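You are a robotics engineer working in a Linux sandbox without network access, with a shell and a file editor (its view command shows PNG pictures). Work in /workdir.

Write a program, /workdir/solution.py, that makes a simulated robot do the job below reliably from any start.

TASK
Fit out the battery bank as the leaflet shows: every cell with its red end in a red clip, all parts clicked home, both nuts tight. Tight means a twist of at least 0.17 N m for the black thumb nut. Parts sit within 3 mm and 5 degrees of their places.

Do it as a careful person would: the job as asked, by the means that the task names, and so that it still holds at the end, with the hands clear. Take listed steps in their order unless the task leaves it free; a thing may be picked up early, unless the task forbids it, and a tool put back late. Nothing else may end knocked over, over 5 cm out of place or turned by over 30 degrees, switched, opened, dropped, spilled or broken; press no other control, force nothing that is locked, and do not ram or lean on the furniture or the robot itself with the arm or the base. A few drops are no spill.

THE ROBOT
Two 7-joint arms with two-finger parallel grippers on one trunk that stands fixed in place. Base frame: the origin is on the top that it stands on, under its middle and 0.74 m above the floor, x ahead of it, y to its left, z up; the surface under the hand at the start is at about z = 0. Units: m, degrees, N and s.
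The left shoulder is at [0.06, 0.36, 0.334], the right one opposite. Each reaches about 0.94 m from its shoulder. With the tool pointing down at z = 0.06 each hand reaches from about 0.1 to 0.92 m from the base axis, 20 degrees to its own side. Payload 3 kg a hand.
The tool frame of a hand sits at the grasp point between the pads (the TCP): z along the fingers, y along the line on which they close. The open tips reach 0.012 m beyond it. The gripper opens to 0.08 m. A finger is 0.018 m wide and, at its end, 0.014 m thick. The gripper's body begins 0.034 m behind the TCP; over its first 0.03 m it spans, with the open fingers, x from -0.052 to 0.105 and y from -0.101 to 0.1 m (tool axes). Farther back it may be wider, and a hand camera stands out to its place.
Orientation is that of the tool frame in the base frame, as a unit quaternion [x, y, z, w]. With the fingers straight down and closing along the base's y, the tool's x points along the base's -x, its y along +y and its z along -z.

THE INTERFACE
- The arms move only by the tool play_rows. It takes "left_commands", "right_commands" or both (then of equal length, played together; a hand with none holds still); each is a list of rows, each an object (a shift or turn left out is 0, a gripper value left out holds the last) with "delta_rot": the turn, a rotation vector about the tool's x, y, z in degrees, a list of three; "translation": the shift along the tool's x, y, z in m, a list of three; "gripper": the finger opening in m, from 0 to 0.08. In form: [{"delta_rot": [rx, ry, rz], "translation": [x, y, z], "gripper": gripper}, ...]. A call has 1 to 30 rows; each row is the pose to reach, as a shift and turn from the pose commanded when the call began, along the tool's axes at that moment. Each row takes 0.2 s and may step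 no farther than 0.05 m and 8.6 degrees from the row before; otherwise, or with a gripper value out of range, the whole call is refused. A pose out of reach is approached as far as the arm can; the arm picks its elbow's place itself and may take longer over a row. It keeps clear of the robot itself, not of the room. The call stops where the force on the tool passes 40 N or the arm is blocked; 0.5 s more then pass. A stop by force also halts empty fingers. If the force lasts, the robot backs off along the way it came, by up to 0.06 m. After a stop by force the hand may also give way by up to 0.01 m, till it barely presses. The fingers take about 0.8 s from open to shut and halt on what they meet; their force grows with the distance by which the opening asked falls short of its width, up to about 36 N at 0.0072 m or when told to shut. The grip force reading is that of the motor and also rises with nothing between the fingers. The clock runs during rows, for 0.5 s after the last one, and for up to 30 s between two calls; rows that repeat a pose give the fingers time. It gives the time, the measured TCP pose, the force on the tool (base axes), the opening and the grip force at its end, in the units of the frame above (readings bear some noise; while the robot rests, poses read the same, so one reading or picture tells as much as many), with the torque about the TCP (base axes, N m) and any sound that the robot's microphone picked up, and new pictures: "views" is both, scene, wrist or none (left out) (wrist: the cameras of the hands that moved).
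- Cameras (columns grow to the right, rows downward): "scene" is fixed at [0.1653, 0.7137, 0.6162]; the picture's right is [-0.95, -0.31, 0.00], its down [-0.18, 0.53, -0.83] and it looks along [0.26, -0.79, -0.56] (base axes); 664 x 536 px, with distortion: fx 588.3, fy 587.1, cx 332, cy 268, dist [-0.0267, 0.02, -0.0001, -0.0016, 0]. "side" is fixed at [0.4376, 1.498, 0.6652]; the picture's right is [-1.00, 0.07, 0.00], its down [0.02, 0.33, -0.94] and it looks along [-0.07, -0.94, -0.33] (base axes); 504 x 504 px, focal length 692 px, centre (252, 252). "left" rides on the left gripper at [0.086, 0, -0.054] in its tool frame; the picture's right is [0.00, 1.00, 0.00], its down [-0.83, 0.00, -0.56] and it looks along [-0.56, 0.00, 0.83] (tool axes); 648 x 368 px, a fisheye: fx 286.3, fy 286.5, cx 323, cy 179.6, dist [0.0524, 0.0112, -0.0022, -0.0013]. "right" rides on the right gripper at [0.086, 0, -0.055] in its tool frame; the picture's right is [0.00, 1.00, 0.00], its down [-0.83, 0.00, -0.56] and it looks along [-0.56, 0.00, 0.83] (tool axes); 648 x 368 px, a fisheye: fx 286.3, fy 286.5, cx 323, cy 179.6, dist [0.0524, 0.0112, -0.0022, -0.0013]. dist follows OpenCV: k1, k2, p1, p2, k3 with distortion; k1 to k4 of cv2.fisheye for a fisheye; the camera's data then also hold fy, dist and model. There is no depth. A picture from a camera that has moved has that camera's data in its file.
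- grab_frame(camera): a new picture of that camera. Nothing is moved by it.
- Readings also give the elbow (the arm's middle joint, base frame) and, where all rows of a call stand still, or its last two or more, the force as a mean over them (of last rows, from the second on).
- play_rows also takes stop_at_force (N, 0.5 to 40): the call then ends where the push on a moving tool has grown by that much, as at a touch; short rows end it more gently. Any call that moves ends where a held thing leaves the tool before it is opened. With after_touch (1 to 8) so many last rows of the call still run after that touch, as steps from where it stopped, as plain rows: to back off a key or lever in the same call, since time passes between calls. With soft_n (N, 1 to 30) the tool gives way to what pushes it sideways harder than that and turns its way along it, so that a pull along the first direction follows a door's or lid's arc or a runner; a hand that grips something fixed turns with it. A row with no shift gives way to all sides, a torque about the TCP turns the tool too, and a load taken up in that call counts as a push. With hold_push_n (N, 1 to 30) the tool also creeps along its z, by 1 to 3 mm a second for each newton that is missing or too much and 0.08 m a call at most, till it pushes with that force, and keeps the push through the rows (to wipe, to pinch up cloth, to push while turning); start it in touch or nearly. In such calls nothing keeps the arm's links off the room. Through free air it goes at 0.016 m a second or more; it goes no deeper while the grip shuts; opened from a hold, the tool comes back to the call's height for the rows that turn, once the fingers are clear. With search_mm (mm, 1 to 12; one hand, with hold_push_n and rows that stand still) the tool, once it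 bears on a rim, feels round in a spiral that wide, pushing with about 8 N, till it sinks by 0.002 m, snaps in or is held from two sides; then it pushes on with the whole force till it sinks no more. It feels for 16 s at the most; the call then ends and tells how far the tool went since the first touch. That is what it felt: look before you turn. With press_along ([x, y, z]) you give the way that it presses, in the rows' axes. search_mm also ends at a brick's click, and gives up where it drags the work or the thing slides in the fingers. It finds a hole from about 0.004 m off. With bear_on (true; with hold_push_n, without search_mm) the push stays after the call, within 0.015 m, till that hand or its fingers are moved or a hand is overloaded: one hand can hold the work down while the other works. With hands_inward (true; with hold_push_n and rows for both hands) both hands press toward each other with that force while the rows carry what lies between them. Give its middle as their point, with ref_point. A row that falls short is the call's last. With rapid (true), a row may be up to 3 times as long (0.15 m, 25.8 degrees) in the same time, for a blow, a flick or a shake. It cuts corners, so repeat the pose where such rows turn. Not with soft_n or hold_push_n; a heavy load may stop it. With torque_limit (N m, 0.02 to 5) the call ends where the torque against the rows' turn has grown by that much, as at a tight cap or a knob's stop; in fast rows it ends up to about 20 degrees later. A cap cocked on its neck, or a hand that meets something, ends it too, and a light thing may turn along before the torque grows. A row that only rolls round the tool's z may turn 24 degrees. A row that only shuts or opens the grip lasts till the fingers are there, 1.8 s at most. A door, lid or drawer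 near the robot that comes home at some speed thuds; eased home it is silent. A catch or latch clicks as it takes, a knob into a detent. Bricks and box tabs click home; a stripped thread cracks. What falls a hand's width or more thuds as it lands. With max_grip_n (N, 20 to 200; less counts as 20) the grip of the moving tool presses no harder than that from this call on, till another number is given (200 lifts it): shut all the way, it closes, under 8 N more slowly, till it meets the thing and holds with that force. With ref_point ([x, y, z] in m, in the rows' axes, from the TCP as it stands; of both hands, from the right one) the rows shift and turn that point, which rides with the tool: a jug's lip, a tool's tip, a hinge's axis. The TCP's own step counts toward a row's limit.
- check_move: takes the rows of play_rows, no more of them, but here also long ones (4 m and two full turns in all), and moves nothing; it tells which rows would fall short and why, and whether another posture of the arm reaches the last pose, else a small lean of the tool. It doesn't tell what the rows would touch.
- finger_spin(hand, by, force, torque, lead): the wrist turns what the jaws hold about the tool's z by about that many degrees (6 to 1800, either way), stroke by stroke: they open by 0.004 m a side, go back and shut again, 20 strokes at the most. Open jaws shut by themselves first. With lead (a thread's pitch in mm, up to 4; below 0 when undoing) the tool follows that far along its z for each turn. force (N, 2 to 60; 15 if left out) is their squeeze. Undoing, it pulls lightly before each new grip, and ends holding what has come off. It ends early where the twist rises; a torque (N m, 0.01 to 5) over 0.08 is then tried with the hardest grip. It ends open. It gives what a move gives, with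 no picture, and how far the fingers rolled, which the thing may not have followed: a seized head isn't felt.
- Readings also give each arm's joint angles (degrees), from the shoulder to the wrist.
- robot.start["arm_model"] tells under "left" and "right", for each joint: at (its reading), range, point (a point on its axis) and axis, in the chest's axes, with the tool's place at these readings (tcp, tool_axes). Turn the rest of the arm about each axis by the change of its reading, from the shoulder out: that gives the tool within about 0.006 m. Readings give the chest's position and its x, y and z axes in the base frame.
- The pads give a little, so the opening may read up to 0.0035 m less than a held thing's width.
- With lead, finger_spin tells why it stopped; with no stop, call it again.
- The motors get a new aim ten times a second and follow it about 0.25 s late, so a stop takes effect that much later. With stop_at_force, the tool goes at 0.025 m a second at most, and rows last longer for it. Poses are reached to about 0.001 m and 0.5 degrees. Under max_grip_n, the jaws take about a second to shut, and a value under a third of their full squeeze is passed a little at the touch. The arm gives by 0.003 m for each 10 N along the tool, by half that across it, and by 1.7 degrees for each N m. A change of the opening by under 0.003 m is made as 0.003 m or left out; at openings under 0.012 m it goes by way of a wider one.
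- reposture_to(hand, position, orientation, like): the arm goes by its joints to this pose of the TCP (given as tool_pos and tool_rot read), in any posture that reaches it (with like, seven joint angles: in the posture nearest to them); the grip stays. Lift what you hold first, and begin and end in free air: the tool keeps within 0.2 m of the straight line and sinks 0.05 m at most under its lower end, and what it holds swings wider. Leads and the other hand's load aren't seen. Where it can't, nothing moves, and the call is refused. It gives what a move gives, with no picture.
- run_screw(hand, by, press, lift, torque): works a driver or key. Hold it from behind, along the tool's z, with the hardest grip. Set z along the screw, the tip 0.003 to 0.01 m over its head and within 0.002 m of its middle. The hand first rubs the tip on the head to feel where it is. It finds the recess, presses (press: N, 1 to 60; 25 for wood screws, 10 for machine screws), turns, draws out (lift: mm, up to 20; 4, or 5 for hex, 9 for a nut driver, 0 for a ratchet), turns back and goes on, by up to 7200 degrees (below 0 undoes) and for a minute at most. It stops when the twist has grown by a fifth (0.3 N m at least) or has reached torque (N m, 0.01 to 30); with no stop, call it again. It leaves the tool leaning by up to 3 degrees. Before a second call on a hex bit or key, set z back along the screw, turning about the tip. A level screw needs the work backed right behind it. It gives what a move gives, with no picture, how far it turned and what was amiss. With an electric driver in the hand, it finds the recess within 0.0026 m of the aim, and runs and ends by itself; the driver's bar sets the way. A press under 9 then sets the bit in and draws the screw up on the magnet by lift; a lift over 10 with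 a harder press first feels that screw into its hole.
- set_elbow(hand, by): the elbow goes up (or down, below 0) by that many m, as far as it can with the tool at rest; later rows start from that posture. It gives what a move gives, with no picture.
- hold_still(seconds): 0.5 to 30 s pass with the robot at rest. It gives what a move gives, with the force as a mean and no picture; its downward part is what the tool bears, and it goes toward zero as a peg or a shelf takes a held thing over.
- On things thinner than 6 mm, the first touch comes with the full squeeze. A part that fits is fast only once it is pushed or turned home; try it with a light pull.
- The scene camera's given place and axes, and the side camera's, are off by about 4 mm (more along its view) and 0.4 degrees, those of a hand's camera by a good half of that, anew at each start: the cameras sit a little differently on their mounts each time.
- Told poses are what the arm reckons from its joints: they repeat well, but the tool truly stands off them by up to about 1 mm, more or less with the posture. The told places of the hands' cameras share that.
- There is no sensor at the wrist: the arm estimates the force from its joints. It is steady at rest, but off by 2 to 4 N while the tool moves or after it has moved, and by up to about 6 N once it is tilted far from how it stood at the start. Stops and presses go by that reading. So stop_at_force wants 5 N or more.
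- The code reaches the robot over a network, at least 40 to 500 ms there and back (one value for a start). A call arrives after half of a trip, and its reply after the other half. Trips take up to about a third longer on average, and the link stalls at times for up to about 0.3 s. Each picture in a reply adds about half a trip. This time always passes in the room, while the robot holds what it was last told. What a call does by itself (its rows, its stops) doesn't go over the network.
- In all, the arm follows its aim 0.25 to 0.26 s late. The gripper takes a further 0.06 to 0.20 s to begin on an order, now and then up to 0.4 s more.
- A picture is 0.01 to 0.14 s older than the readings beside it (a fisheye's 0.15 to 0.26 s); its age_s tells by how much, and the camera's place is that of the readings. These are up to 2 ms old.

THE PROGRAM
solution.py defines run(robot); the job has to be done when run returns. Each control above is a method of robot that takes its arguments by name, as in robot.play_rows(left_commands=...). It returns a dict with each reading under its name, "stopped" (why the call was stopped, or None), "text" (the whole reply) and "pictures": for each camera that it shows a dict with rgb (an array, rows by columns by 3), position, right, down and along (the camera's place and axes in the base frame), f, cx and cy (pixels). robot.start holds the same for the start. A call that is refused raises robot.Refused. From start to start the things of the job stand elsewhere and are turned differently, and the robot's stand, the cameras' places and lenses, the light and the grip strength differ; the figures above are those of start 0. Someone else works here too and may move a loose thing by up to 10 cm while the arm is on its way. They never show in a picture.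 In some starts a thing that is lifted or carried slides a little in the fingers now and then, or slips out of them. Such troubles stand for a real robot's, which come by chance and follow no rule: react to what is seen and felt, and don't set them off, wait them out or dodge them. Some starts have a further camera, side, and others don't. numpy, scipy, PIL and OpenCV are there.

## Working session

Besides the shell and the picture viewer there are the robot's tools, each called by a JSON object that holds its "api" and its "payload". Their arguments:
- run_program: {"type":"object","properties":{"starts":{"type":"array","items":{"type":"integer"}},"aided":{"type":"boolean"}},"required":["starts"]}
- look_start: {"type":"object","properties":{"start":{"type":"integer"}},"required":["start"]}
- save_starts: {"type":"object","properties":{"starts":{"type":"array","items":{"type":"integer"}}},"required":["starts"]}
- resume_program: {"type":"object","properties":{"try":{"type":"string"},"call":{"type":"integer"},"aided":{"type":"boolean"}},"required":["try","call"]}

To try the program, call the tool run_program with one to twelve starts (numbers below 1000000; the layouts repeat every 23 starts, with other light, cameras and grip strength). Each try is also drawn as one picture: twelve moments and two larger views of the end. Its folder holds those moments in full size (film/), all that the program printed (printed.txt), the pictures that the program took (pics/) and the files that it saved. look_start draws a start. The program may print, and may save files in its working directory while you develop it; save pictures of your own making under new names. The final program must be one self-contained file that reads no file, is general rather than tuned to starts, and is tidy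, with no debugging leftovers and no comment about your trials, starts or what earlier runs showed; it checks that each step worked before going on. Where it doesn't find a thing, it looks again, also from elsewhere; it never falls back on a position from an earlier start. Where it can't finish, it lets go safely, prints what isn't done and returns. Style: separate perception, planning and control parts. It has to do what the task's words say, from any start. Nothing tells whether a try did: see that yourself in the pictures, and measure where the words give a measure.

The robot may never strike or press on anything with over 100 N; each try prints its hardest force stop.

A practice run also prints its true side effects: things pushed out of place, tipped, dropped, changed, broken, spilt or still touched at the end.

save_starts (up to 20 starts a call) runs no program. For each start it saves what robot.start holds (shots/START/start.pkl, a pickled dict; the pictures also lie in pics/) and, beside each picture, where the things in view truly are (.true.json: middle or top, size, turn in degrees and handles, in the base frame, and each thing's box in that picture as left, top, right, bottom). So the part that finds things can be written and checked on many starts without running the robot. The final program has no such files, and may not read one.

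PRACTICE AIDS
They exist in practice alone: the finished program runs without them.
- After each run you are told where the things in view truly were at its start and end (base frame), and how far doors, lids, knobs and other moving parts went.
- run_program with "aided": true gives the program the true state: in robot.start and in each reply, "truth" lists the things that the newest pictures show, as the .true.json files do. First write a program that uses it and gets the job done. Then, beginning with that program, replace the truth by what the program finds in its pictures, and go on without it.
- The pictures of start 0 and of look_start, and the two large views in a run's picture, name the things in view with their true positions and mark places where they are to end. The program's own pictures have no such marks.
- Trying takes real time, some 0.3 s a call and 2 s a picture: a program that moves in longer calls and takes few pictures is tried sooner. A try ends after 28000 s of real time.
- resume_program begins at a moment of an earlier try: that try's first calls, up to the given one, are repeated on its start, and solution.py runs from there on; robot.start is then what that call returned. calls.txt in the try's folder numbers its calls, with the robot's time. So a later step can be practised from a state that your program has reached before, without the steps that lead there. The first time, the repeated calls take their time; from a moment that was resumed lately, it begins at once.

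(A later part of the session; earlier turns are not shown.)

```bash
cd /workdir; cat src/30_camera.py src/31_colour.py src/32_fit.py
```

```text
# ======================================================================================
# Perception: pictures
# ======================================================================================

def ray_depths(eye, rays, boxes, balls):
    """How far each ray goes till it enters each box, then each ball; infinite where it doesn't."""
    start = np.einsum("mij,mj->mi", boxes[:, :3], eye - boxes[:, 3]).astype(np.float32)
    pace = 1 / (rays @ boxes[:, :3].reshape(-1, 3).T + 1e-12).astype(np.float32).reshape(len(rays), -1, 3)
    middle, half = -start * pace, boxes[:, 4].astype(np.float32) * np.abs(pace)
    enter, leave = (middle - half).max(2), (middle + half).min(2)
    ahead = rays @ (balls[:, :3] - eye).T
    inside = balls[:, 3] ** 2 - ((balls[:, :3] - eye) ** 2).sum(1) + ahead ** 2
    depths = np.c_[np.where(enter < leave, enter, -1), np.where(inside > 0, ahead - np.sqrt(np.abs(inside)), -1)]
    return np.where(depths > 0, depths, np.inf)


def remembered(method):
    """Keeps the results of a function of a view with that view."""
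    @functools.wraps(method)
    def wrapper(view, *arguments):
        key = (method.__name__, *arguments)
        if key not in view.cache:
            view.cache[key] = method(view, *arguments)
        return view.cache[key]
    return wrapper


# What the known things in a picture look like: like the bench, of no colour, or of any colour.
WOODEN, GREY, MOTLEY = range(3)


class View:
    """A picture with the camera that took it, and the boxes and balls of the known things before it."""

    def __init__(self, picture, hand=None):
        self.hand = hand
        self.rgb = np.asarray(picture["rgb"], np.float32)
        self.height, self.width = self.rgb.shape[:2]
        self.focal = np.array([picture["f"], picture.get("fy", picture["f"])])
        self.centre = np.array([picture["cx"], picture["cy"]]) - 0.5
        self.fisheye = picture.get("model") == "fisheye"
        self.dist = np.asarray(picture.get("dist", np.zeros(5)), float)
        u, _, v = np.linalg.svd(np.c_[picture["right"], picture["down"], picture["along"]])
        self.pose = self.told = frame(picture["position"], u @ v)
        self.hands, self.balls = [], np.zeros((0, 4))
        self.boxes, self.tones = np.zeros((0, 5, 3)), np.zeros(0, int)
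        self.cache = {}

    def place(self, correction, offset):
        """Puts the camera where it truly is, given how it sits on its mount and how far its arm reads off."""
        self.pose = moved(self.told @ correction, offset)

    @property
    def eye(self):
        return self.pose[:3, 3]

    def project(self, points, pose=None):
        pose = self.pose if pose is None else pose
        c = (np.asarray(points, float) - pose[:3, 3]) @ pose[:3, :3]
        k = self.dist
        if self.fisheye:
            r = np.hypot(c[..., 0], c[..., 1]) + 1e-12
            angle = np.minimum(np.arctan2(r, c[..., 2]), 1.5)
            a2 = angle * angle
            plane = c[..., :2] * (angle * (1 + a2 * (k[0] + a2 * (k[1] + a2 * (k[2] + a2 * k[3])))) / r)[..., None]
        else:
            plane = c[..., :2] / np.maximum(c[..., 2:], 1e-3)
            r2 = np.minimum((plane ** 2).sum(-1, keepdims=True), 1.5)
            plane = plane * (1 + r2 * (k[0] + r2 * k[1]) + 2 * plane @ k[[3, 2]][:, None]) + r2 * k[[3, 2]]
        return plane * self.focal + self.centre

    def rays(self, pixels):
        """Unit directions (base frame) of a hand camera's pixels."""
        plane = (np.asarray(pixels, float) - self.centre) / self.focal
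        r = np.linalg.norm(plane, axis=-1, keepdims=True) + 1e-12
        angle, k = r, self.dist
        for _ in range(6):
            a2 = angle * angle
            angle = r / (1 + a2 * (k[0] + a2 * (k[1] + a2 * (k[2] + a2 * k[3]))))
        return np.concatenate([plane / r * np.sin(angle), np.cos(angle)], -1) @ self.pose[:3, :3].T

    def on_level(self, pixels, height):
        """Where the rays of these pixels meet a level plane."""
        rays = self.rays(pixels)
        return self.eye + rays * (height - self.eye[2]) / np.minimum(rays[..., 2:], -1e-3)

    def inside(self, pixels, border=3):
        within = ((pixels >= border) & (pixels < np.array([self.width, self.height]) - 1 - border)).all(-1)
        return within & (np.linalg.norm(pixels - self.centre, axis=-1) < 0.49 * self.width if self.fisheye else True)

    def sees(self, points):
        """Which points are in the picture and behind none of the known things."""
        free = self.inside(self.project(points))
        if len(self.boxes) and free.any():
            sight = points[free] - self.eye
            depths = ray_depths(self.eye, unit(sight), self.boxes, self.balls).min(1)
            free[free] = depths > np.linalg.norm(sight, axis=1) - 0.0015
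        return free

    @remembered
    def backdrop(self):
        """Per pixel: how far off the first known thing is, and its tone."""
        stride = 4
        pixels = np.stack(np.meshgrid(np.arange(0, self.width, stride), np.arange(0, self.height, stride)), -1) + 1.5
        depths = ray_depths(self.eye, self.rays(pixels.reshape(-1, 2)), self.boxes, self.balls)
        depth = np.where(self.inside(pixels, 0), depths.min(1).reshape(pixels.shape[:2]), 0)
        tone = np.r_[self.tones, np.full(len(self.balls), GREY)][depths.argmin(1)].reshape(depth.shape)
        grown = (-cv2.dilate(-np.minimum(depth, 9).astype(np.float32), None),
                 cv2.dilate(np.where(depth < 9, tone, WOODEN).astype(np.uint8), None))
        return [cv2.resize(a, (self.width, self.height), interpolation=cv2.INTER_NEAREST) for a in grown]

    def sample(self, pixels, image=None):
        image = self.rgb if image is None else image
        flat = pixels.reshape(-1, 2).astype(np.float32)
        grid = np.r_[flat, np.zeros((-len(flat) % 1024, 2), np.float32)].reshape(-1, 1024, 2)
        values = cv2.remap(image, grid, None, cv2.INTER_LINEAR, borderMode=cv2.BORDER_REPLICATE)
        return values.reshape((-1,) + image.shape[2:])[:len(flat)].reshape(pixels.shape[:-1] + image.shape[2:])

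    def plan(self, pose, xs, ys, height, image=None):
        """The picture laid out on a level grid of the given frame, and where it is valid."""
        grid = np.stack(np.broadcast_arrays(xs[:, None], ys[None, :], height), -1)
        pixels = self.project(apply(pose, grid))
        return self.sample(pixels, image), self.inside(pixels)

    def paint(self, shape, pose, mask=None, tags=None):
        """Adds the pixels that a shape covers to a mask."""
        mask = np.zeros((self.height, self.width), np.uint8) if mask is None else mask
        steps = np.linspace(0, 1, 6)[:, None, None]
        for s in shape.solids:
            if tags is None or s.tag in tags:
                middle = (s.low + s.high) / 2
                corners = s.corners + np.sign(s.corners - middle) * s.rounding * 0.7
                points = corners[s.edges[:, 0]] * steps + corners[s.edges[:, 1]] * (1 - steps)
                pixels = self.project(apply(pose, points.reshape(-1, 3)))
                cv2.fillConvexPoly(mask, cv2.convexHull(np.round(pixels * 8).astype(np.int32)), 1, shift=3)
        return mask

    @remembered
    def gradients(self):
        """The colour gradients (along columns, along rows) and the level that a true edge exceeds."""
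        soft = cv2.GaussianBlur(self.rgb, (0, 0), 0.8)
        gx, gy = (cv2.Scharr(soft, -1, a, b, scale=1 / 32) for a, b in ((1, 0), (0, 1)))
        grain = np.percentile(np.linalg.norm(gx, axis=2)[40:-40, 80:-80], 40)
        return gx, gy, (1.7 * grain + 0.018 * cv2.blur(soft.mean(2), (7, 7))).astype(np.float32)


# ======================================================================================
# Perception: colours
# ======================================================================================

# A hue is the logarithms of red over green and of blue over green. Each colour runs along a line
# of hues, from pale in a glare to deep in the shade.
HUES = {"wood": [(0.2, -0.31), (0.37, -0.65)], "grey": [(-0.03, -0.2), (0.0, 0.0), (0.12, -0.18)],
        "teal": [(-0.3, -0.05), (-1.6, -0.03)], "blue": [(-0.1, 0.25), (-0.3, 0.45), (-0.9, 0.62)],
        "green": [(-0.15, -0.24), (-0.45, -0.55), (-1.2, -0.9)], "purple": [(0.2, 0.2), (0.6, 0.75)],
        "red": [(0.6, -0.1), (1.1, -0.17), (1.7, -0.4)], "yellow": [(0.14, -0.55), (0.23, -0.95), (0.26, -2.2)],
        "orange": [(0.36, -0.25), (0.62, -0.6), (0.75, -1.05), (0.82, -1.8)]}
WOOD_HUE = np.array([0.255, -0.4])


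@functools.cache
def hue_table(colour):
    """For a grid of hues: from -1 (plainly another colour) to 1 (plainly this one)."""
    grid = np.stack(np.meshgrid(*[np.linspace(-2.5, 2.5, 251)] * 2), -1)
    away = {}
    for name, line in HUES.items():
        points = np.concatenate([np.linspace(a, b, 30) for a, b in zip(line, line[1:])])
        away[name] = KDTree(points).query(grid)[0]
    own = np.minimum(away.pop("wood"), away.pop("grey")) if colour == "plain" else away.pop(colour)
    return np.clip((np.min(list(away.values()), 0) - own) / 0.1, -1, 1).astype(np.float32)


@remembered
def hues(view):
    """Per pixel: its hue and the logarithm of its brightness over the wood's. The wood shows the camera's cast."""
    r, g, b = cv2.split(np.log(cv2.GaussianBlur(view.rgb, (0, 0), 0.9) + 4))
    raw = np.dstack([r - g, b - g, np.maximum(np.maximum(r, g), b)])
    some = raw[::4, ::4].reshape(-1, 3)
    wood = some[(np.abs(some[:, :2] - WOOD_HUE) < [0.13, 0.2]).all(1) & (some[:, 2] > 3.5)]
    return (raw - (np.median(wood, 0) - [*WOOD_HUE, 0] if len(wood) > 400 else [0, 0, 4.8])).astype(np.float32)


@remembered
def against_wood(view):
    """Per pixel: by how much it is paler, and by how much brighter, than the wood round it."""
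    hue = hues(view)
    weight = ((evidence(view, "wood") > 0.5) & (hue[..., 2] > -1.1)).astype(np.float32)
    small = cv2.resize(np.dstack([hue * weight[..., None], weight]), None, fx=1 / 8, fy=1 / 8, interpolation=cv2.INTER_AREA)
    small = cv2.GaussianBlur(small, (0, 0), 2.5) + np.float32([*WOOD_HUE, 0, 1]) * 0.002
    apart = hue - cv2.resize(small[..., :3] / small[..., 3:], (view.width, view.height))
    return 0.84 * apart[..., 1] - 0.54 * apart[..., 0], apart[..., 2]


@remembered
def evidence(view, colour):
    """Per pixel: from -1 (it is not of this colour) to 1 (it is)."""
    if colour not in ("black", "white", "metal"):
        return cv2.remap(hue_table(colour), (hues(view)[..., :2] + 2.5) * 50, None, cv2.INTER_LINEAR,
                         borderMode=cv2.BORDER_REPLICATE)
    paler, brighter = against_wood(view)
    pale = (paler - 0.1) / 0.05
    if colour == "white":
        fits = np.minimum(pale, (brighter + 0.65) / 0.2)
    elif colour == "black":
        fits = np.maximum(np.minimum(pale, (-0.1 - brighter) / 0.2), (-0.8 - brighter) / 0.2)
    else:
        fits = np.maximum(pale, (np.abs(brighter + 0.15) - 0.55) / 0.2)
    return np.minimum(np.clip(fits, -1, 1), evidence(view, "plain"))


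def telling(view, colour, distance):
    """The pixels that can tell of a thing of this colour at this distance: nothing before it, nothing like it behind."""
    depth, tone = view.backdrop()
    return (depth > distance) & (tone < (MOTLEY if colour in HUES else GREY))
# ======================================================================================
# Perception: fitting shapes to pictures
# ======================================================================================

def edge_samples(view, shape, pose, tags=None):
    """The shape's edges as this view should show them: index, point, pixel, pixel normal, is-outline."""
    index, points, outward, outline = shape.visible_edges(apply(inv(pose), view.eye))
    placed = apply(pose, points)
    keep = view.sees(placed) & (np.isin(shape.tags[index], tags) if tags else True)
    index, points, outward, outline, placed = (v[keep] for v in (index, points, outward, outline, placed))
    pixels = view.project(placed)
    along = view.project(placed + shape.tangents[index] @ pose[:3, :3].T * 1e-4) - pixels
    normals = unit(along[:, ::-1] * [1, -1])
    out = view.project(placed + outward @ pose[:3, :3].T * 1e-4) - pixels
    normals[(normals * out).sum(1) < 0] *= -1
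    return index, points, pixels, normals, outline


def edge_strength(view, pixels, normals, offsets):
    """How clear an edge runs across each normal at each offset, as a multiple of the picture's grain."""
    gx, gy, level = view.gradients()
    along = normals[:, ::-1] * [1, -1]
    spots = (pixels[:, None, None] + offsets[None, :, None, None] * normals[:, None, None]
             + np.array([-1.0, 0.0, 1.0])[None, None, :, None] * along[:, None, None])
    x, y = view.sample(spots, gx).mean(2), view.sample(spots, gy).mean(2)
    across = np.linalg.norm(x * normals[:, None, :1] + y * normals[:, None, 1:], axis=2)
    lengthwise = np.linalg.norm(x * along[:, None, :1] + y * along[:, None, 1:], axis=2)
    return np.maximum(across - 0.7 * lengthwise, 0) / view.sample(pixels, level)[:, None]


def nearest_edges(view, pixels, normals, reach):
    """The offset along each normal of the likeliest edge within reach, and its weight."""
    offsets = np.arange(-reach - 0.5, reach + 0.6, 0.5)
    strength = edge_strength(view, pixels, normals, offsets)
    before, here, after = strength[:, :-2], strength[:, 1:-1], strength[:, 2:]
    merit = np.where((here >= before) & (here > after) & (here > 0.8),
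                     np.log(here + 0.3) * 0.6 + 3 - (offsets[1:-1] / reach) ** 2, 0)
    rows, best = np.arange(len(pixels)), merit.argmax(1)
    a, b, c = before[rows, best], here[rows, best], after[rows, best]
    found = merit[rows, best] > 0
    return (offsets[1:-1][best] + np.where(found, 0.25 * (a - c) / (a - 2 * b + c - 1e-9), 0),
            np.where(found, np.clip(b / 2.5, 0, 1), 0))


def refine(views, shape, pose, reaches=(4, 3, 2, 1.5, 1.5), prior=None, tags=None):
    """Moves the shape till its edges lie on those in the pictures.

    prior(pose) gives further residuals, in standard deviations. Returns the pose and its covariance.
    """
    nudges = [twist(row) for row in np.eye(6) * 1e-5]
    damping = np.diag(1 / np.array([0.004] * 3 + [0.2] * 3) ** 2)
    normal = damping
    for reach in reaches:
        rows, misses, weights = [np.zeros((0, 6))], [np.zeros(0)], [np.zeros(0)]
        for view in views:
            _, points, pixels, normals, outline = edge_samples(view, shape, pose, tags)
            if len(points):
                offsets, weight = nearest_edges(view, pixels, normals, reach)
                rows.append(np.stack([((view.project(apply(pose @ nudge, points)) - pixels) * normals).sum(1)
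                                      for nudge in nudges], 1) / 1e-5)
                misses.append(offsets)
                weights.append(weight * np.where(outline, 1.0, 0.5))
        rows, misses, weights = np.concatenate(rows), np.concatenate(misses), np.concatenate(weights)
        known, slopes = np.zeros(0), np.zeros((0, 6))
        if prior:
            known = prior(pose)
            slopes = np.stack([prior(pose @ nudge) - known for nudge in nudges], 1) / 1e-5
        step = np.zeros(6)
        for _ in range(4):
            w = weights / (1 + ((misses - rows @ step) / (0.35 * reach)) ** 2) / (0.5 * reach) ** 2
            normal = rows.T @ (rows * w[:, None]) + slopes.T @ slopes + damping
            step = np.linalg.solve(normal, rows.T @ (w * misses) - slopes.T @ known)
        pose = pose @ twist(step)
    return pose, np.linalg.inv(normal)


def support(views, shape, pose, tags=None, outline_only=False):
    """For each edge sample in sight: from -1 (the picture shows no edge there) to 1 (it does)."""
    votes = [np.zeros(0)]
    for view in views:
        _, _, pixels, normals, outline = edge_samples(view, shape, pose, tags)
        if len(pixels):
            strength = edge_strength(view, pixels, normals, np.array([-2.2, -0.7, 0.0, 0.7, 2.2]))
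            peak, flank = strength[:, 1:4].max(1), strength[:, [0, 4]].max(1)
            vote = np.clip(np.log(np.maximum(peak - 0.5 * np.maximum(flank - peak, 0), 1e-3) / 1.2) * 1.5, -1, 1)
            votes.append(vote[outline] if outline_only else vote)
    return np.concatenate(votes)


def near_pose(expected, spread):
    """A prior: the pose lies within this spread (x, y, z, then turns, in its own axes) of another."""
    back = inv(expected)
    return lambda pose: untwist(back @ pose) / spread


def covered(view, sums, solid, poses, sides=1.0):
    """For many poses at once: the sum of an evidence map over the pixels that a convex solid covers.

    The map comes summed along its rows, so a face's sum is one along its edges. Upright faces count by sides.
    """
    turns = poses[:, :3, :3]
    eyes = np.einsum("nij,ni->nj", turns, view.eye - poses[:, :3, 3])
    facing = (eyes @ solid.normals.T > solid.offsets) * np.clip(sides + 1.5 * turns[:, 2] @ solid.normals.T, sides, 1)
    sense = facing[:, solid.edges[:, 2]] - facing[:, solid.edges[:, 3]]
    which, edge = np.nonzero(sense)
    pixels = view.project(solid.corners @ turns.swapaxes(1, 2) + poses[:, None, :3, 3])
    a, b = pixels[which, solid.edges[edge, 0]], pixels[which, solid.edges[edge, 1]]
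    steps = (np.arange(6)[None, :, None] + 0.5) / 6
    values = view.sample(a[:, None] + (b - a)[:, None] * steps - [0.5, 0], sums).mean(1)
    return np.bincount(which, values * (a - b)[:, 1] * sense[which, edge], len(poses))


def climb(merit, poses, random, rounds, step, swing, axis=None):
    """Random hill climbing from many poses at once; given an axis, they turn about it alone."""
    best = merit(poses)
    tries = 16
    for scale in np.geomspace(1, 0.12, rounds):
        moves = random.normal(size=(len(poses), tries, 6)) * scale * np.array([step] * 3 + [np.radians(swing)] * 3)
        moves *= random.random(moves.shape) < 0.6
        if axis is not None:
            moves[..., 3:] = moves[..., 3:4] * axis
        trials = np.repeat(poses[:, None], tries, 1)
        trials[..., :3, 3] += moves[..., :3]
        trials[..., :3, :3] = (Rotation.from_rotvec(moves[..., 3:].reshape(-1, 3)).as_matrix()
                               .reshape(len(poses), tries, 3, 3) @ trials[..., :3, :3])
        merits = merit(trials.reshape(-1, 4, 4)).reshape(len(poses), tries)
        rows, top = np.arange(len(poses)), merits.argmax(1)
        better = merits[rows, top] > best
        poses = np.where(better[:, None, None], trials[rows, top], poses)
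        best = np.maximum(best, merits[rows, top])
    order = np.argsort(-best)
    return poses[order], best[order]
```

```bash
cd /workdir; cat src/34_board.py src/36_poses.py
```

```text
# ======================================================================================
# Perception: the board, and the cameras' true places
# ======================================================================================

# A finger pad as its hand's camera sees it (mm): the front face's x, and on that plane the pad's back
# (from its gripping face), its tip and the far edge of its heel.
PAD_FRONT, PAD_BACK, PAD_TIP, PAD_HEEL = 9.0, 9.15, 8.5, -15.45


def find_board(views):
    """The board's frame, roughly: a dark grey plate on wood, with two rows of red clips."""
    cell = 0.005
    xs, ys = np.arange(-0.2, 1.0, cell), np.arange(-1.0, 1.0, cell)
    total, count = np.zeros((len(xs), len(ys), 2), np.float32), 0.3
    for view in views:
        hue = hues(view)
        looks = np.dstack([np.clip(0.5 - 4 * (hue[..., 0] - hue[..., 1] - 0.3), -1, 1) * (hue[..., 2] < 0),
                           np.clip(4 * (hue[..., 0] + hue[..., 1] - 0.15), 0, 1)]).astype(np.float32)
        looks[hue[..., 0] - hue[..., 1] > 0.45, 0] = -1
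        plan, valid = view.plan(np.eye(4), xs, ys, BOARD_TOP * MM, looks)
        total, count = total + plan * valid[..., None], count + valid[..., None]
    plan = (total / count).astype(np.float32)
    span = np.arange(-52, 53) * cell
    plate = BOARD.solids[0]
    best = (-np.inf, None)
    for yaw in range(0, 360, 4):
        local = np.stack(np.broadcast_arrays(span[:, None], span[None, :]), -1) @ turn(EZ, yaw)[:2, :2]
        outside = np.maximum(plate.low[:2] - local, local - plate.high[:2]).max(-1)
        clips = (np.abs(local[..., 0]) < 0.05) & (np.abs(np.abs(local[..., 1] + 0.03) - 0.04) < 0.01)
        inner, rim = (outside < 0) & ~clips, (outside > 0) & (outside < 0.03)
        pattern = np.dstack([inner / inner.sum() - rim / rim.sum(), clips / clips.sum()]).astype(np.float32)
        match = cv2.matchTemplate(plan, pattern, cv2.TM_CCORR)
        i, j = np.unravel_index(match.argmax(), match.shape)
        if match[i, j] > best[0]:
            best = match[i, j], shift(xs[i + 52], ys[j + 52]) @ turn(EZ, yaw)
    if best[0] < 1.2:
        return None
    upright = near_pose(best[1], [0.02, 0.02, 1e-4, 1e-4, 1e-4, 0.1])
    return refine(views, BOARD, best[1], (5, 4, 3, 2), upright, ["plate"])[0]


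def sight_marks(view, board, reach):
    """The white marks that a picture shows within reach of where they should be: rows of point and pixel."""
    cell = 0.3 * MM
    along = np.abs(np.arange(-27, 28) * cell)
    minus = np.outer(along < 6 * MM, along < 1.3 * MM)
    span = np.arange(-int(reach / cell) - 27, int(reach / cell) + 28) * cell
    found = []
    for x, y, plus in MARKS:
        point = np.array([x, y, BOARD_TOP + 0.1]) * MM
        tips = point + np.array([(6, 0, 0), (-6, 0, 0), (0, 6 * plus, 0), (0, -6 * plus, 0)]) * MM
        if BOARD.hides(tips, apply(inv(board), view.eye)).any() or not view.sees(apply(board, tips)).all():
            continue
        plan = view.plan(board, point[0] + span, point[1] + span, point[2])[0][..., 1]
        pattern = cv2.GaussianBlur((minus | (minus.T & plus)).astype(np.float32), (0, 0), 1.7)
        match = cv2.matchTemplate(np.ascontiguousarray(plan), pattern, cv2.TM_CCOEFF_NORMED)
        i, j = np.unravel_index(match[1:-1, 1:-1].argmax(), np.subtract(match.shape, 2))
        if match[i + 1, j + 1] > 0.85 and match[i + 1, j + 1] == match.max():
            peak = [k + 28 + 0.5 * (a - c) / (a - 2 * b + c)
                    for k, (a, b, c) in ((i, match[i:i + 3, j + 1]), (j, match[i + 1, j:j + 3]))]
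            found.append(np.r_[point, view.project(apply(board, point + np.r_[span[0] + np.array(peak) * cell, 0]))])
    return np.reshape(found, (-1, 5))


def sight_pads(views, mount, opening):
    """Edges of the finger pads in a hand's pictures: rows of pixel, axis across the edge, and its place on that axis.

    Places are those on the plane of the pads' front faces, in the tool frame.
    """
    ys, zs = np.arange(-10, 18, 0.1) * MM + opening / 2, np.arange(-24, 18, 0.1) * MM
    mean = np.log(np.mean([view.rgb for view in views], (0, 3)) + 5).astype(np.float32)

    def rise(profile, places):
        slope = np.gradient(gaussian_filter1d(profile, 2))
        near = np.abs(np.arange(len(slope)) - slope.argmax()) < 12
        return np.average(places, weights=np.maximum(slope - slope.max() / 2, 0) * near + 1e-12)

    rows = []
    for side in (1, -1):
        grid = np.stack(np.broadcast_arrays(PAD_FRONT * MM, side * ys[:, None], zs[None, :]), -1)
        face = views[0].sample(views[0].project(grid, mount), mean)
        outer = ys > ys[0] + 0.012
        back = rise(face[outer][:, np.abs(zs - 0.001) < 0.003].mean(1), ys[outer])
        tip = rise(face[np.abs(ys - back + 0.005) < 0.003][:, zs > 0.001].mean(0), zs[zs > 0.001])
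        behind = np.flatnonzero(np.abs(zs - tip + 0.024) < 0.004)[::-1]
        heel = rise(face[np.abs(ys - back + 0.013) < 0.002][:, behind].mean(0), zs[behind])
        for y, z, axis, place in ((back, tip - 0.008, 1, side * (opening / 2 + PAD_BACK * MM)),
                                  (back - 0.005, tip, 2, PAD_TIP * MM), (back - 0.013, heel, 2, PAD_HEEL * MM)):
            rows.append(np.r_[views[0].project([PAD_FRONT * MM, side * y, z], mount), axis, place])
    return np.array(rows)


def calibrate(views, board, mounts):
    """Fits the board's frame, and for each hand how its camera sits and how far its arm reads off.

    Returns the board, a dict of (camera correction, arm offset), and the number of marks that each hand saw.
    """
    sightings = [sight_marks(view, board, 0.008) for view in views]
    own = {hand: [view for view in views if view.hand == hand] for hand in HANDS}
    pads = {hand: sight_pads(own[hand], mounts[hand], FULL_OPENING) for hand in HANDS}
    pad_rays = {hand: own[hand][0].rays(pads[hand][:, :2]) @ own[hand][0].pose[:3, :3] for hand in HANDS}
    spreads = np.r_[[0.02, 0.02, 0.05], np.tile([0.0016, 0.0016, 0.0033] + [0.0035] * 3 + [0.0007] * 3, 2),
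                    np.tile([0.0003] * 3 + [0.0006] * 3, len(views))]

    def unpack(scaled):
        v = scaled * spreads
        hands = {hand: (twist(v[3 + 9 * k:9 + 9 * k]), v[9 + 9 * k:12 + 9 * k]) for k, hand in enumerate(HANDS)}
        return board @ twist(np.r_[v[:2], 0, 0, 0, v[2]]), hands, v[21:].reshape(-1, 6)

    def misses(scaled):
        pose, hands, wobbles = unpack(scaled)
        rows = [(view.project(apply(pose, seen[:, :3]), moved(view.told @ hands[view.hand][0] @ twist(wobble),
                                                              hands[view.hand][1])) - seen[:, 3:]).ravel() / 0.15
                for view, seen, wobble in zip(views, sightings, wobbles)]
        for hand in HANDS:
            camera = mounts[hand] @ hands[hand][0]
            rays = pad_rays[hand] @ camera[:3, :3].T
            points = camera[:3, 3] + rays * (PAD_FRONT * MM - camera[0, 3]) / rays[:, :1]
            rows.append((points[np.arange(len(points)), pads[hand][:, 2].astype(int)] - pads[hand][:, 3]) / 0.00015)
        return np.concatenate(rows + [scaled])

    fit = least_squares(misses, np.zeros(len(spreads)), loss="soft_l1", f_scale=2.0, max_nfev=30)
    counts = {hand: sum(len(seen) for view, seen in zip(views, sightings) if view.hand == hand) for hand in HANDS}
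    return *unpack(fit.x)[:2], counts


def find_leaflet(views, board, random):
    """The frame of the leaflet behind the board: the wood ends at its foot and at its two sides."""
    half, lean = LEAFLET_WIDTH / 2 * MM, turn(EY, LEAFLET_LEAN)
    along, up = np.linspace(-0.9, 0.9, 15) * half, np.linspace(0.01, 0.1, 6)
    edge = np.array([(0, y, 0) for y in along] + [(0, side * half, z) for side in (-1, 1) for z in up])
    inward = np.array([EZ] * len(along) + [-side * EY for side in (-1, 1) for _ in up])
    outward = np.array([-lean[0, :3]] * len(along) + list(-inward[len(along):]))
    images = [evidence(view, "wood") * telling(view, "wood", 1.5 * view.eye[2]) for view in views]

    def merit(poses):
        total = np.zeros(len(poses))
        for reach in (0.003, 0.009, 0.02):
            points = apply(lean, np.r_[edge + outward * reach, edge + inward * reach])
            points = points @ poses[:, :3, :3].swapaxes(1, 2) + poses[:, None, :3, 3] * [1, 1, 0]
            for view, image in zip(views, images):
                pixels = view.project(points)
                outer, inner = np.split(view.sample(pixels, image) * view.inside(pixels), 2, 1)
                total += (np.maximum(outer, 0) * np.maximum(-inner, 0)).sum(1)
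        return total

    poses = np.array([board @ shift(x, y) @ turn(EZ, yaw) for x in np.arange(0.2, 0.33, 0.01)
                      for y in np.arange(-0.2, 0.1, 0.03) for yaw in (-8, -4, 0, 4, 8)])
    poses, merits = climb(merit, poses[np.argsort(-merit(poses))[:6]], random, 14, 0.012, 2, EZ)
    return moved(poses[0], -EZ * poses[0, 2, 3]) if merits[0] > 40 else None


# ======================================================================================
# Perception: how a part lies
# ======================================================================================

CUBE_TURNS = np.array([frame(rotation=R) for R in Rotation.create_group("O").as_matrix()])
# How far the colours that the shade takes away can be trusted on upright faces.
SIDES = {"white": 0.25, "black": 0.6, "metal": 0.3}
# How far a part may lie from where it was grasped, in the tool's axes (m and radians).
HELD_SPREAD = np.array([0.0006, 0.0002, 0.0006, 0.006, 0.03, 0.006])


def sketch_merit(kind, views, spot):
    """A function of many frames at the part's middle: the area (mm2) of its colours that it covers, less that of others."""
    layers = []
    for view, solid in itertools.product(views, kind.sketch):
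        distance, colour = np.linalg.norm(view.eye - spot), solid.colour or kind.colour
        image = evidence(view, colour) * telling(view, colour, distance - 0.008)
        scale = np.float32((distance / view.focal[0] / MM) ** 2 / len(views))
        layers.append((view, np.cumsum(image, 1) * scale, solid, SIDES.get(colour, 1.0)))
    return lambda frames: sum(covered(view, sums, solid, frames, sides) for view, sums, solid, sides in layers)


def colour_fit(view, kind, pose):
    """The area (mm2) of the part that this view shows in the right colours less that in others, and the area in sight."""
    points, normals, areas, owners = kind.shape.skin
    eye = apply(inv(pose), view.eye)
    facing = (unit(eye - points) * normals).sum(1)
    chosen = np.flatnonzero(facing > 0.1)
    chosen = chosen[~kind.shape.hides(points[chosen] + normals[chosen] * 2e-5, eye).any(1)]
    pixels = view.project(apply(pose, points[chosen]))
    depth, tone = view.backdrop()
    column, row = np.clip(pixels, 0, [view.width - 1, view.height - 1]).round().astype(int).T
    free = view.inside(pixels) & (depth[row, column] > np.linalg.norm(points[chosen] - eye, axis=1) - 0.004)
    weights, upward = (areas * facing)[chosen] * free, normals[chosen] @ pose[2, :3]
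    total = 0.0
    for index, solid in enumerate(kind.shape.solids):
        own, colour = owners[chosen] == index, solid.colour or kind.colour
        if own.any():
            trust = np.clip(SIDES.get(colour, 1) + 1.5 * upward[own], SIDES.get(colour, 1), 1)
            votes = (-view.sample(pixels[own], evidence(view, kind.colour)) if colour == "other"
                     else view.sample(pixels[own], evidence(view, colour)))
            alike = tone[row[own], column[own]] >= (GREY if colour in SIDES else MOTLEY)
            total += weights[own] @ np.where(votes > 0, votes * ~alike, votes * trust)
    return total, weights.sum()


def likelihood(kind, views, pose):
    """How well a pose explains the pictures, in mm2 of colour or their worth in edges."""
    return (sum(colour_fit(view, kind, pose)[0] for view in views) + 3 * support(views, kind.shape, pose).sum()) / len(views)


def lookalikes(kind, pose):
    """The poses at which the part's body fills the same room, one for each way that its pins and print may lie."""
    found = []
    for T in CUBE_TURNS:
        T = frame(kind.middle) @ T @ frame(-kind.middle)
        if (np.abs(np.abs(T[:3, :3]) @ kind.size - kind.size).max() < 0.003
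                and not any(np.abs(other @ kind.twins - T).max((1, 2)).min() < 1e-6 for other in found)):
            found.append(T)
    return pose @ np.array(found)


def turned_apart(kind, a, b):
    """The degrees between two poses of a part, less any turn that leaves it the same."""
    traces = np.einsum("nij,ij->n", (a @ kind.twins)[:, :3, :3], b[:3, :3])
    return np.degrees(np.arccos(np.clip((traces.max() - 1) / 2, -1, 1)))


def on_bench(kind, pose):
    """A prior for refine: a part that comes near the bench rests on it."""
    grounded = kind.shape.lowest(pose) < 0.003
    return lambda other: np.array([kind.shape.lowest(other) / 0.0005 * grounded])


def rough_poses(kind, views, spot, random, count):
    """Where the part's body may be near a spot: the best pose with each of its axes upright, and leaning ones."""
    merit = sketch_merit(kind, views, spot)
    corners = np.concatenate([solid.corners for solid in kind.sketch])

    def plausible(frames):
        lowest = (frames[:, 2, :3] @ corners.T).min(1) + frames[:, 2, 3]
        return merit(frames) - 6e4 * np.maximum(-lowest, 0) - 2e3 * np.maximum(lowest - 0.011, 0)

    poses = []
    for axis in range(4):
        frames = np.array([turn(EZ, yaw) for yaw in random.uniform(0, 360, count)])
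        if axis < 3:
            frames = frames @ random.choice(CUBE_TURNS[np.abs(CUBE_TURNS[:, 2, axis]) > 0.5], count)
        else:
            frames[:, :3, :3] = Rotation.random(count, random).as_matrix()
        frames[:, :2, 3] = spot[:2] + random.normal(size=(count, 2)) * 0.005
        frames[:, 2, 3] = random.choice([0, 0, 0.01, 0.017], count) - (frames[:, 2, :3] @ corners.T).min(1)
        frames = frames[np.argsort(-plausible(frames))[:count // 25]]
        frames, merits = climb(plausible, frames, random, 12, 0.004, 18, EZ if axis < 3 else None)
        poses.append((merits[0], frames[0]))
    pivot = frame(kind.sketch[0].middle)
    frames = np.array([pose @ flip for _, pose in poses for flip in (np.eye(4), pivot @ turn(EZ, 180) @ inv(pivot))[:len(kind.sketch)]])
    frames, merits = climb(plausible, frames, random, 14, 0.003, 12)
    poses += list(zip(merits, frames))[:2]
    best = max(value for value, _ in poses)
    return [pose @ frame(-kind.middle) for value, pose in poses if value >= best - 0.35 * abs(best)]


def fit_part(kind, views, spot, random, thorough=True):
    """Poses of a part that lies near a spot, with their likelihoods, best first."""
    def ranked(poses):
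        heights = np.array([kind.shape.lowest(pose) / MM for pose in poses])
        values = ([likelihood(kind, views, pose) for pose in poses]
                  - 40 * np.maximum(-1.5 - heights, 0) - 12 * np.clip(heights - 2, 0, 5))
        return [(values[k], poses[k]) for k in np.argsort(-values)]

    def settled(pose):
        return refine(views, kind.shape, pose, (4, 3, 2, 1.5, 1.5), on_bench(kind, pose))[0]

    bodies = []
    for pose in rough_poses(kind, views, spot, random, 150 if thorough else 75):
        if thorough and kind is not LINK:
            pose = refine(views, kind.shape, pose, (4, 3, 2), tags=["body"])[0]
        if all(turned_apart(kind, other, pose) > 7 for body in bodies for other in body):
            bodies.append(lookalikes(kind, pose))
    poses = np.concatenate(bodies)
    heights = np.array([kind.shape.lowest(pose) for pose in poses])
    found = ranked(poses[heights >= min(heights.max(), -0.006)])
    if thorough:
        found = ranked([settled(pose) for _, pose in found[:7]])
        for _ in range(2):
            middle = frame(kind.middle)
            jolts = [middle @ twist(jolt) @ inv(middle) for jolt in random.normal(size=(4, 6)) * ([0.0012] * 3 + [0.08] * 3)]
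            found = sorted(found + ranked([settled(found[0][1] @ jolt) for jolt in jolts]), key=lambda fit: -fit[0])
    return found


def about_tool(tool, grasp, spread):
    """A prior: the part lies within this spread (x, y, z, then turns, in the tool's axes) of how it was grasped."""
    back = inv(tool)
    return lambda pose: untwist(back @ pose @ grasp) / spread


def fit_held(kind, view, tool, grasp, random):
    """The pose of a part between the pads. It may have slid along them and turned about the line of closing."""
    expected = tool @ inv(grasp)
    pose = refine([view], kind.shape, expected, (3, 2, 1.5, 1.5), about_tool(tool, grasp, HELD_SPREAD))[0]
    return pose
```

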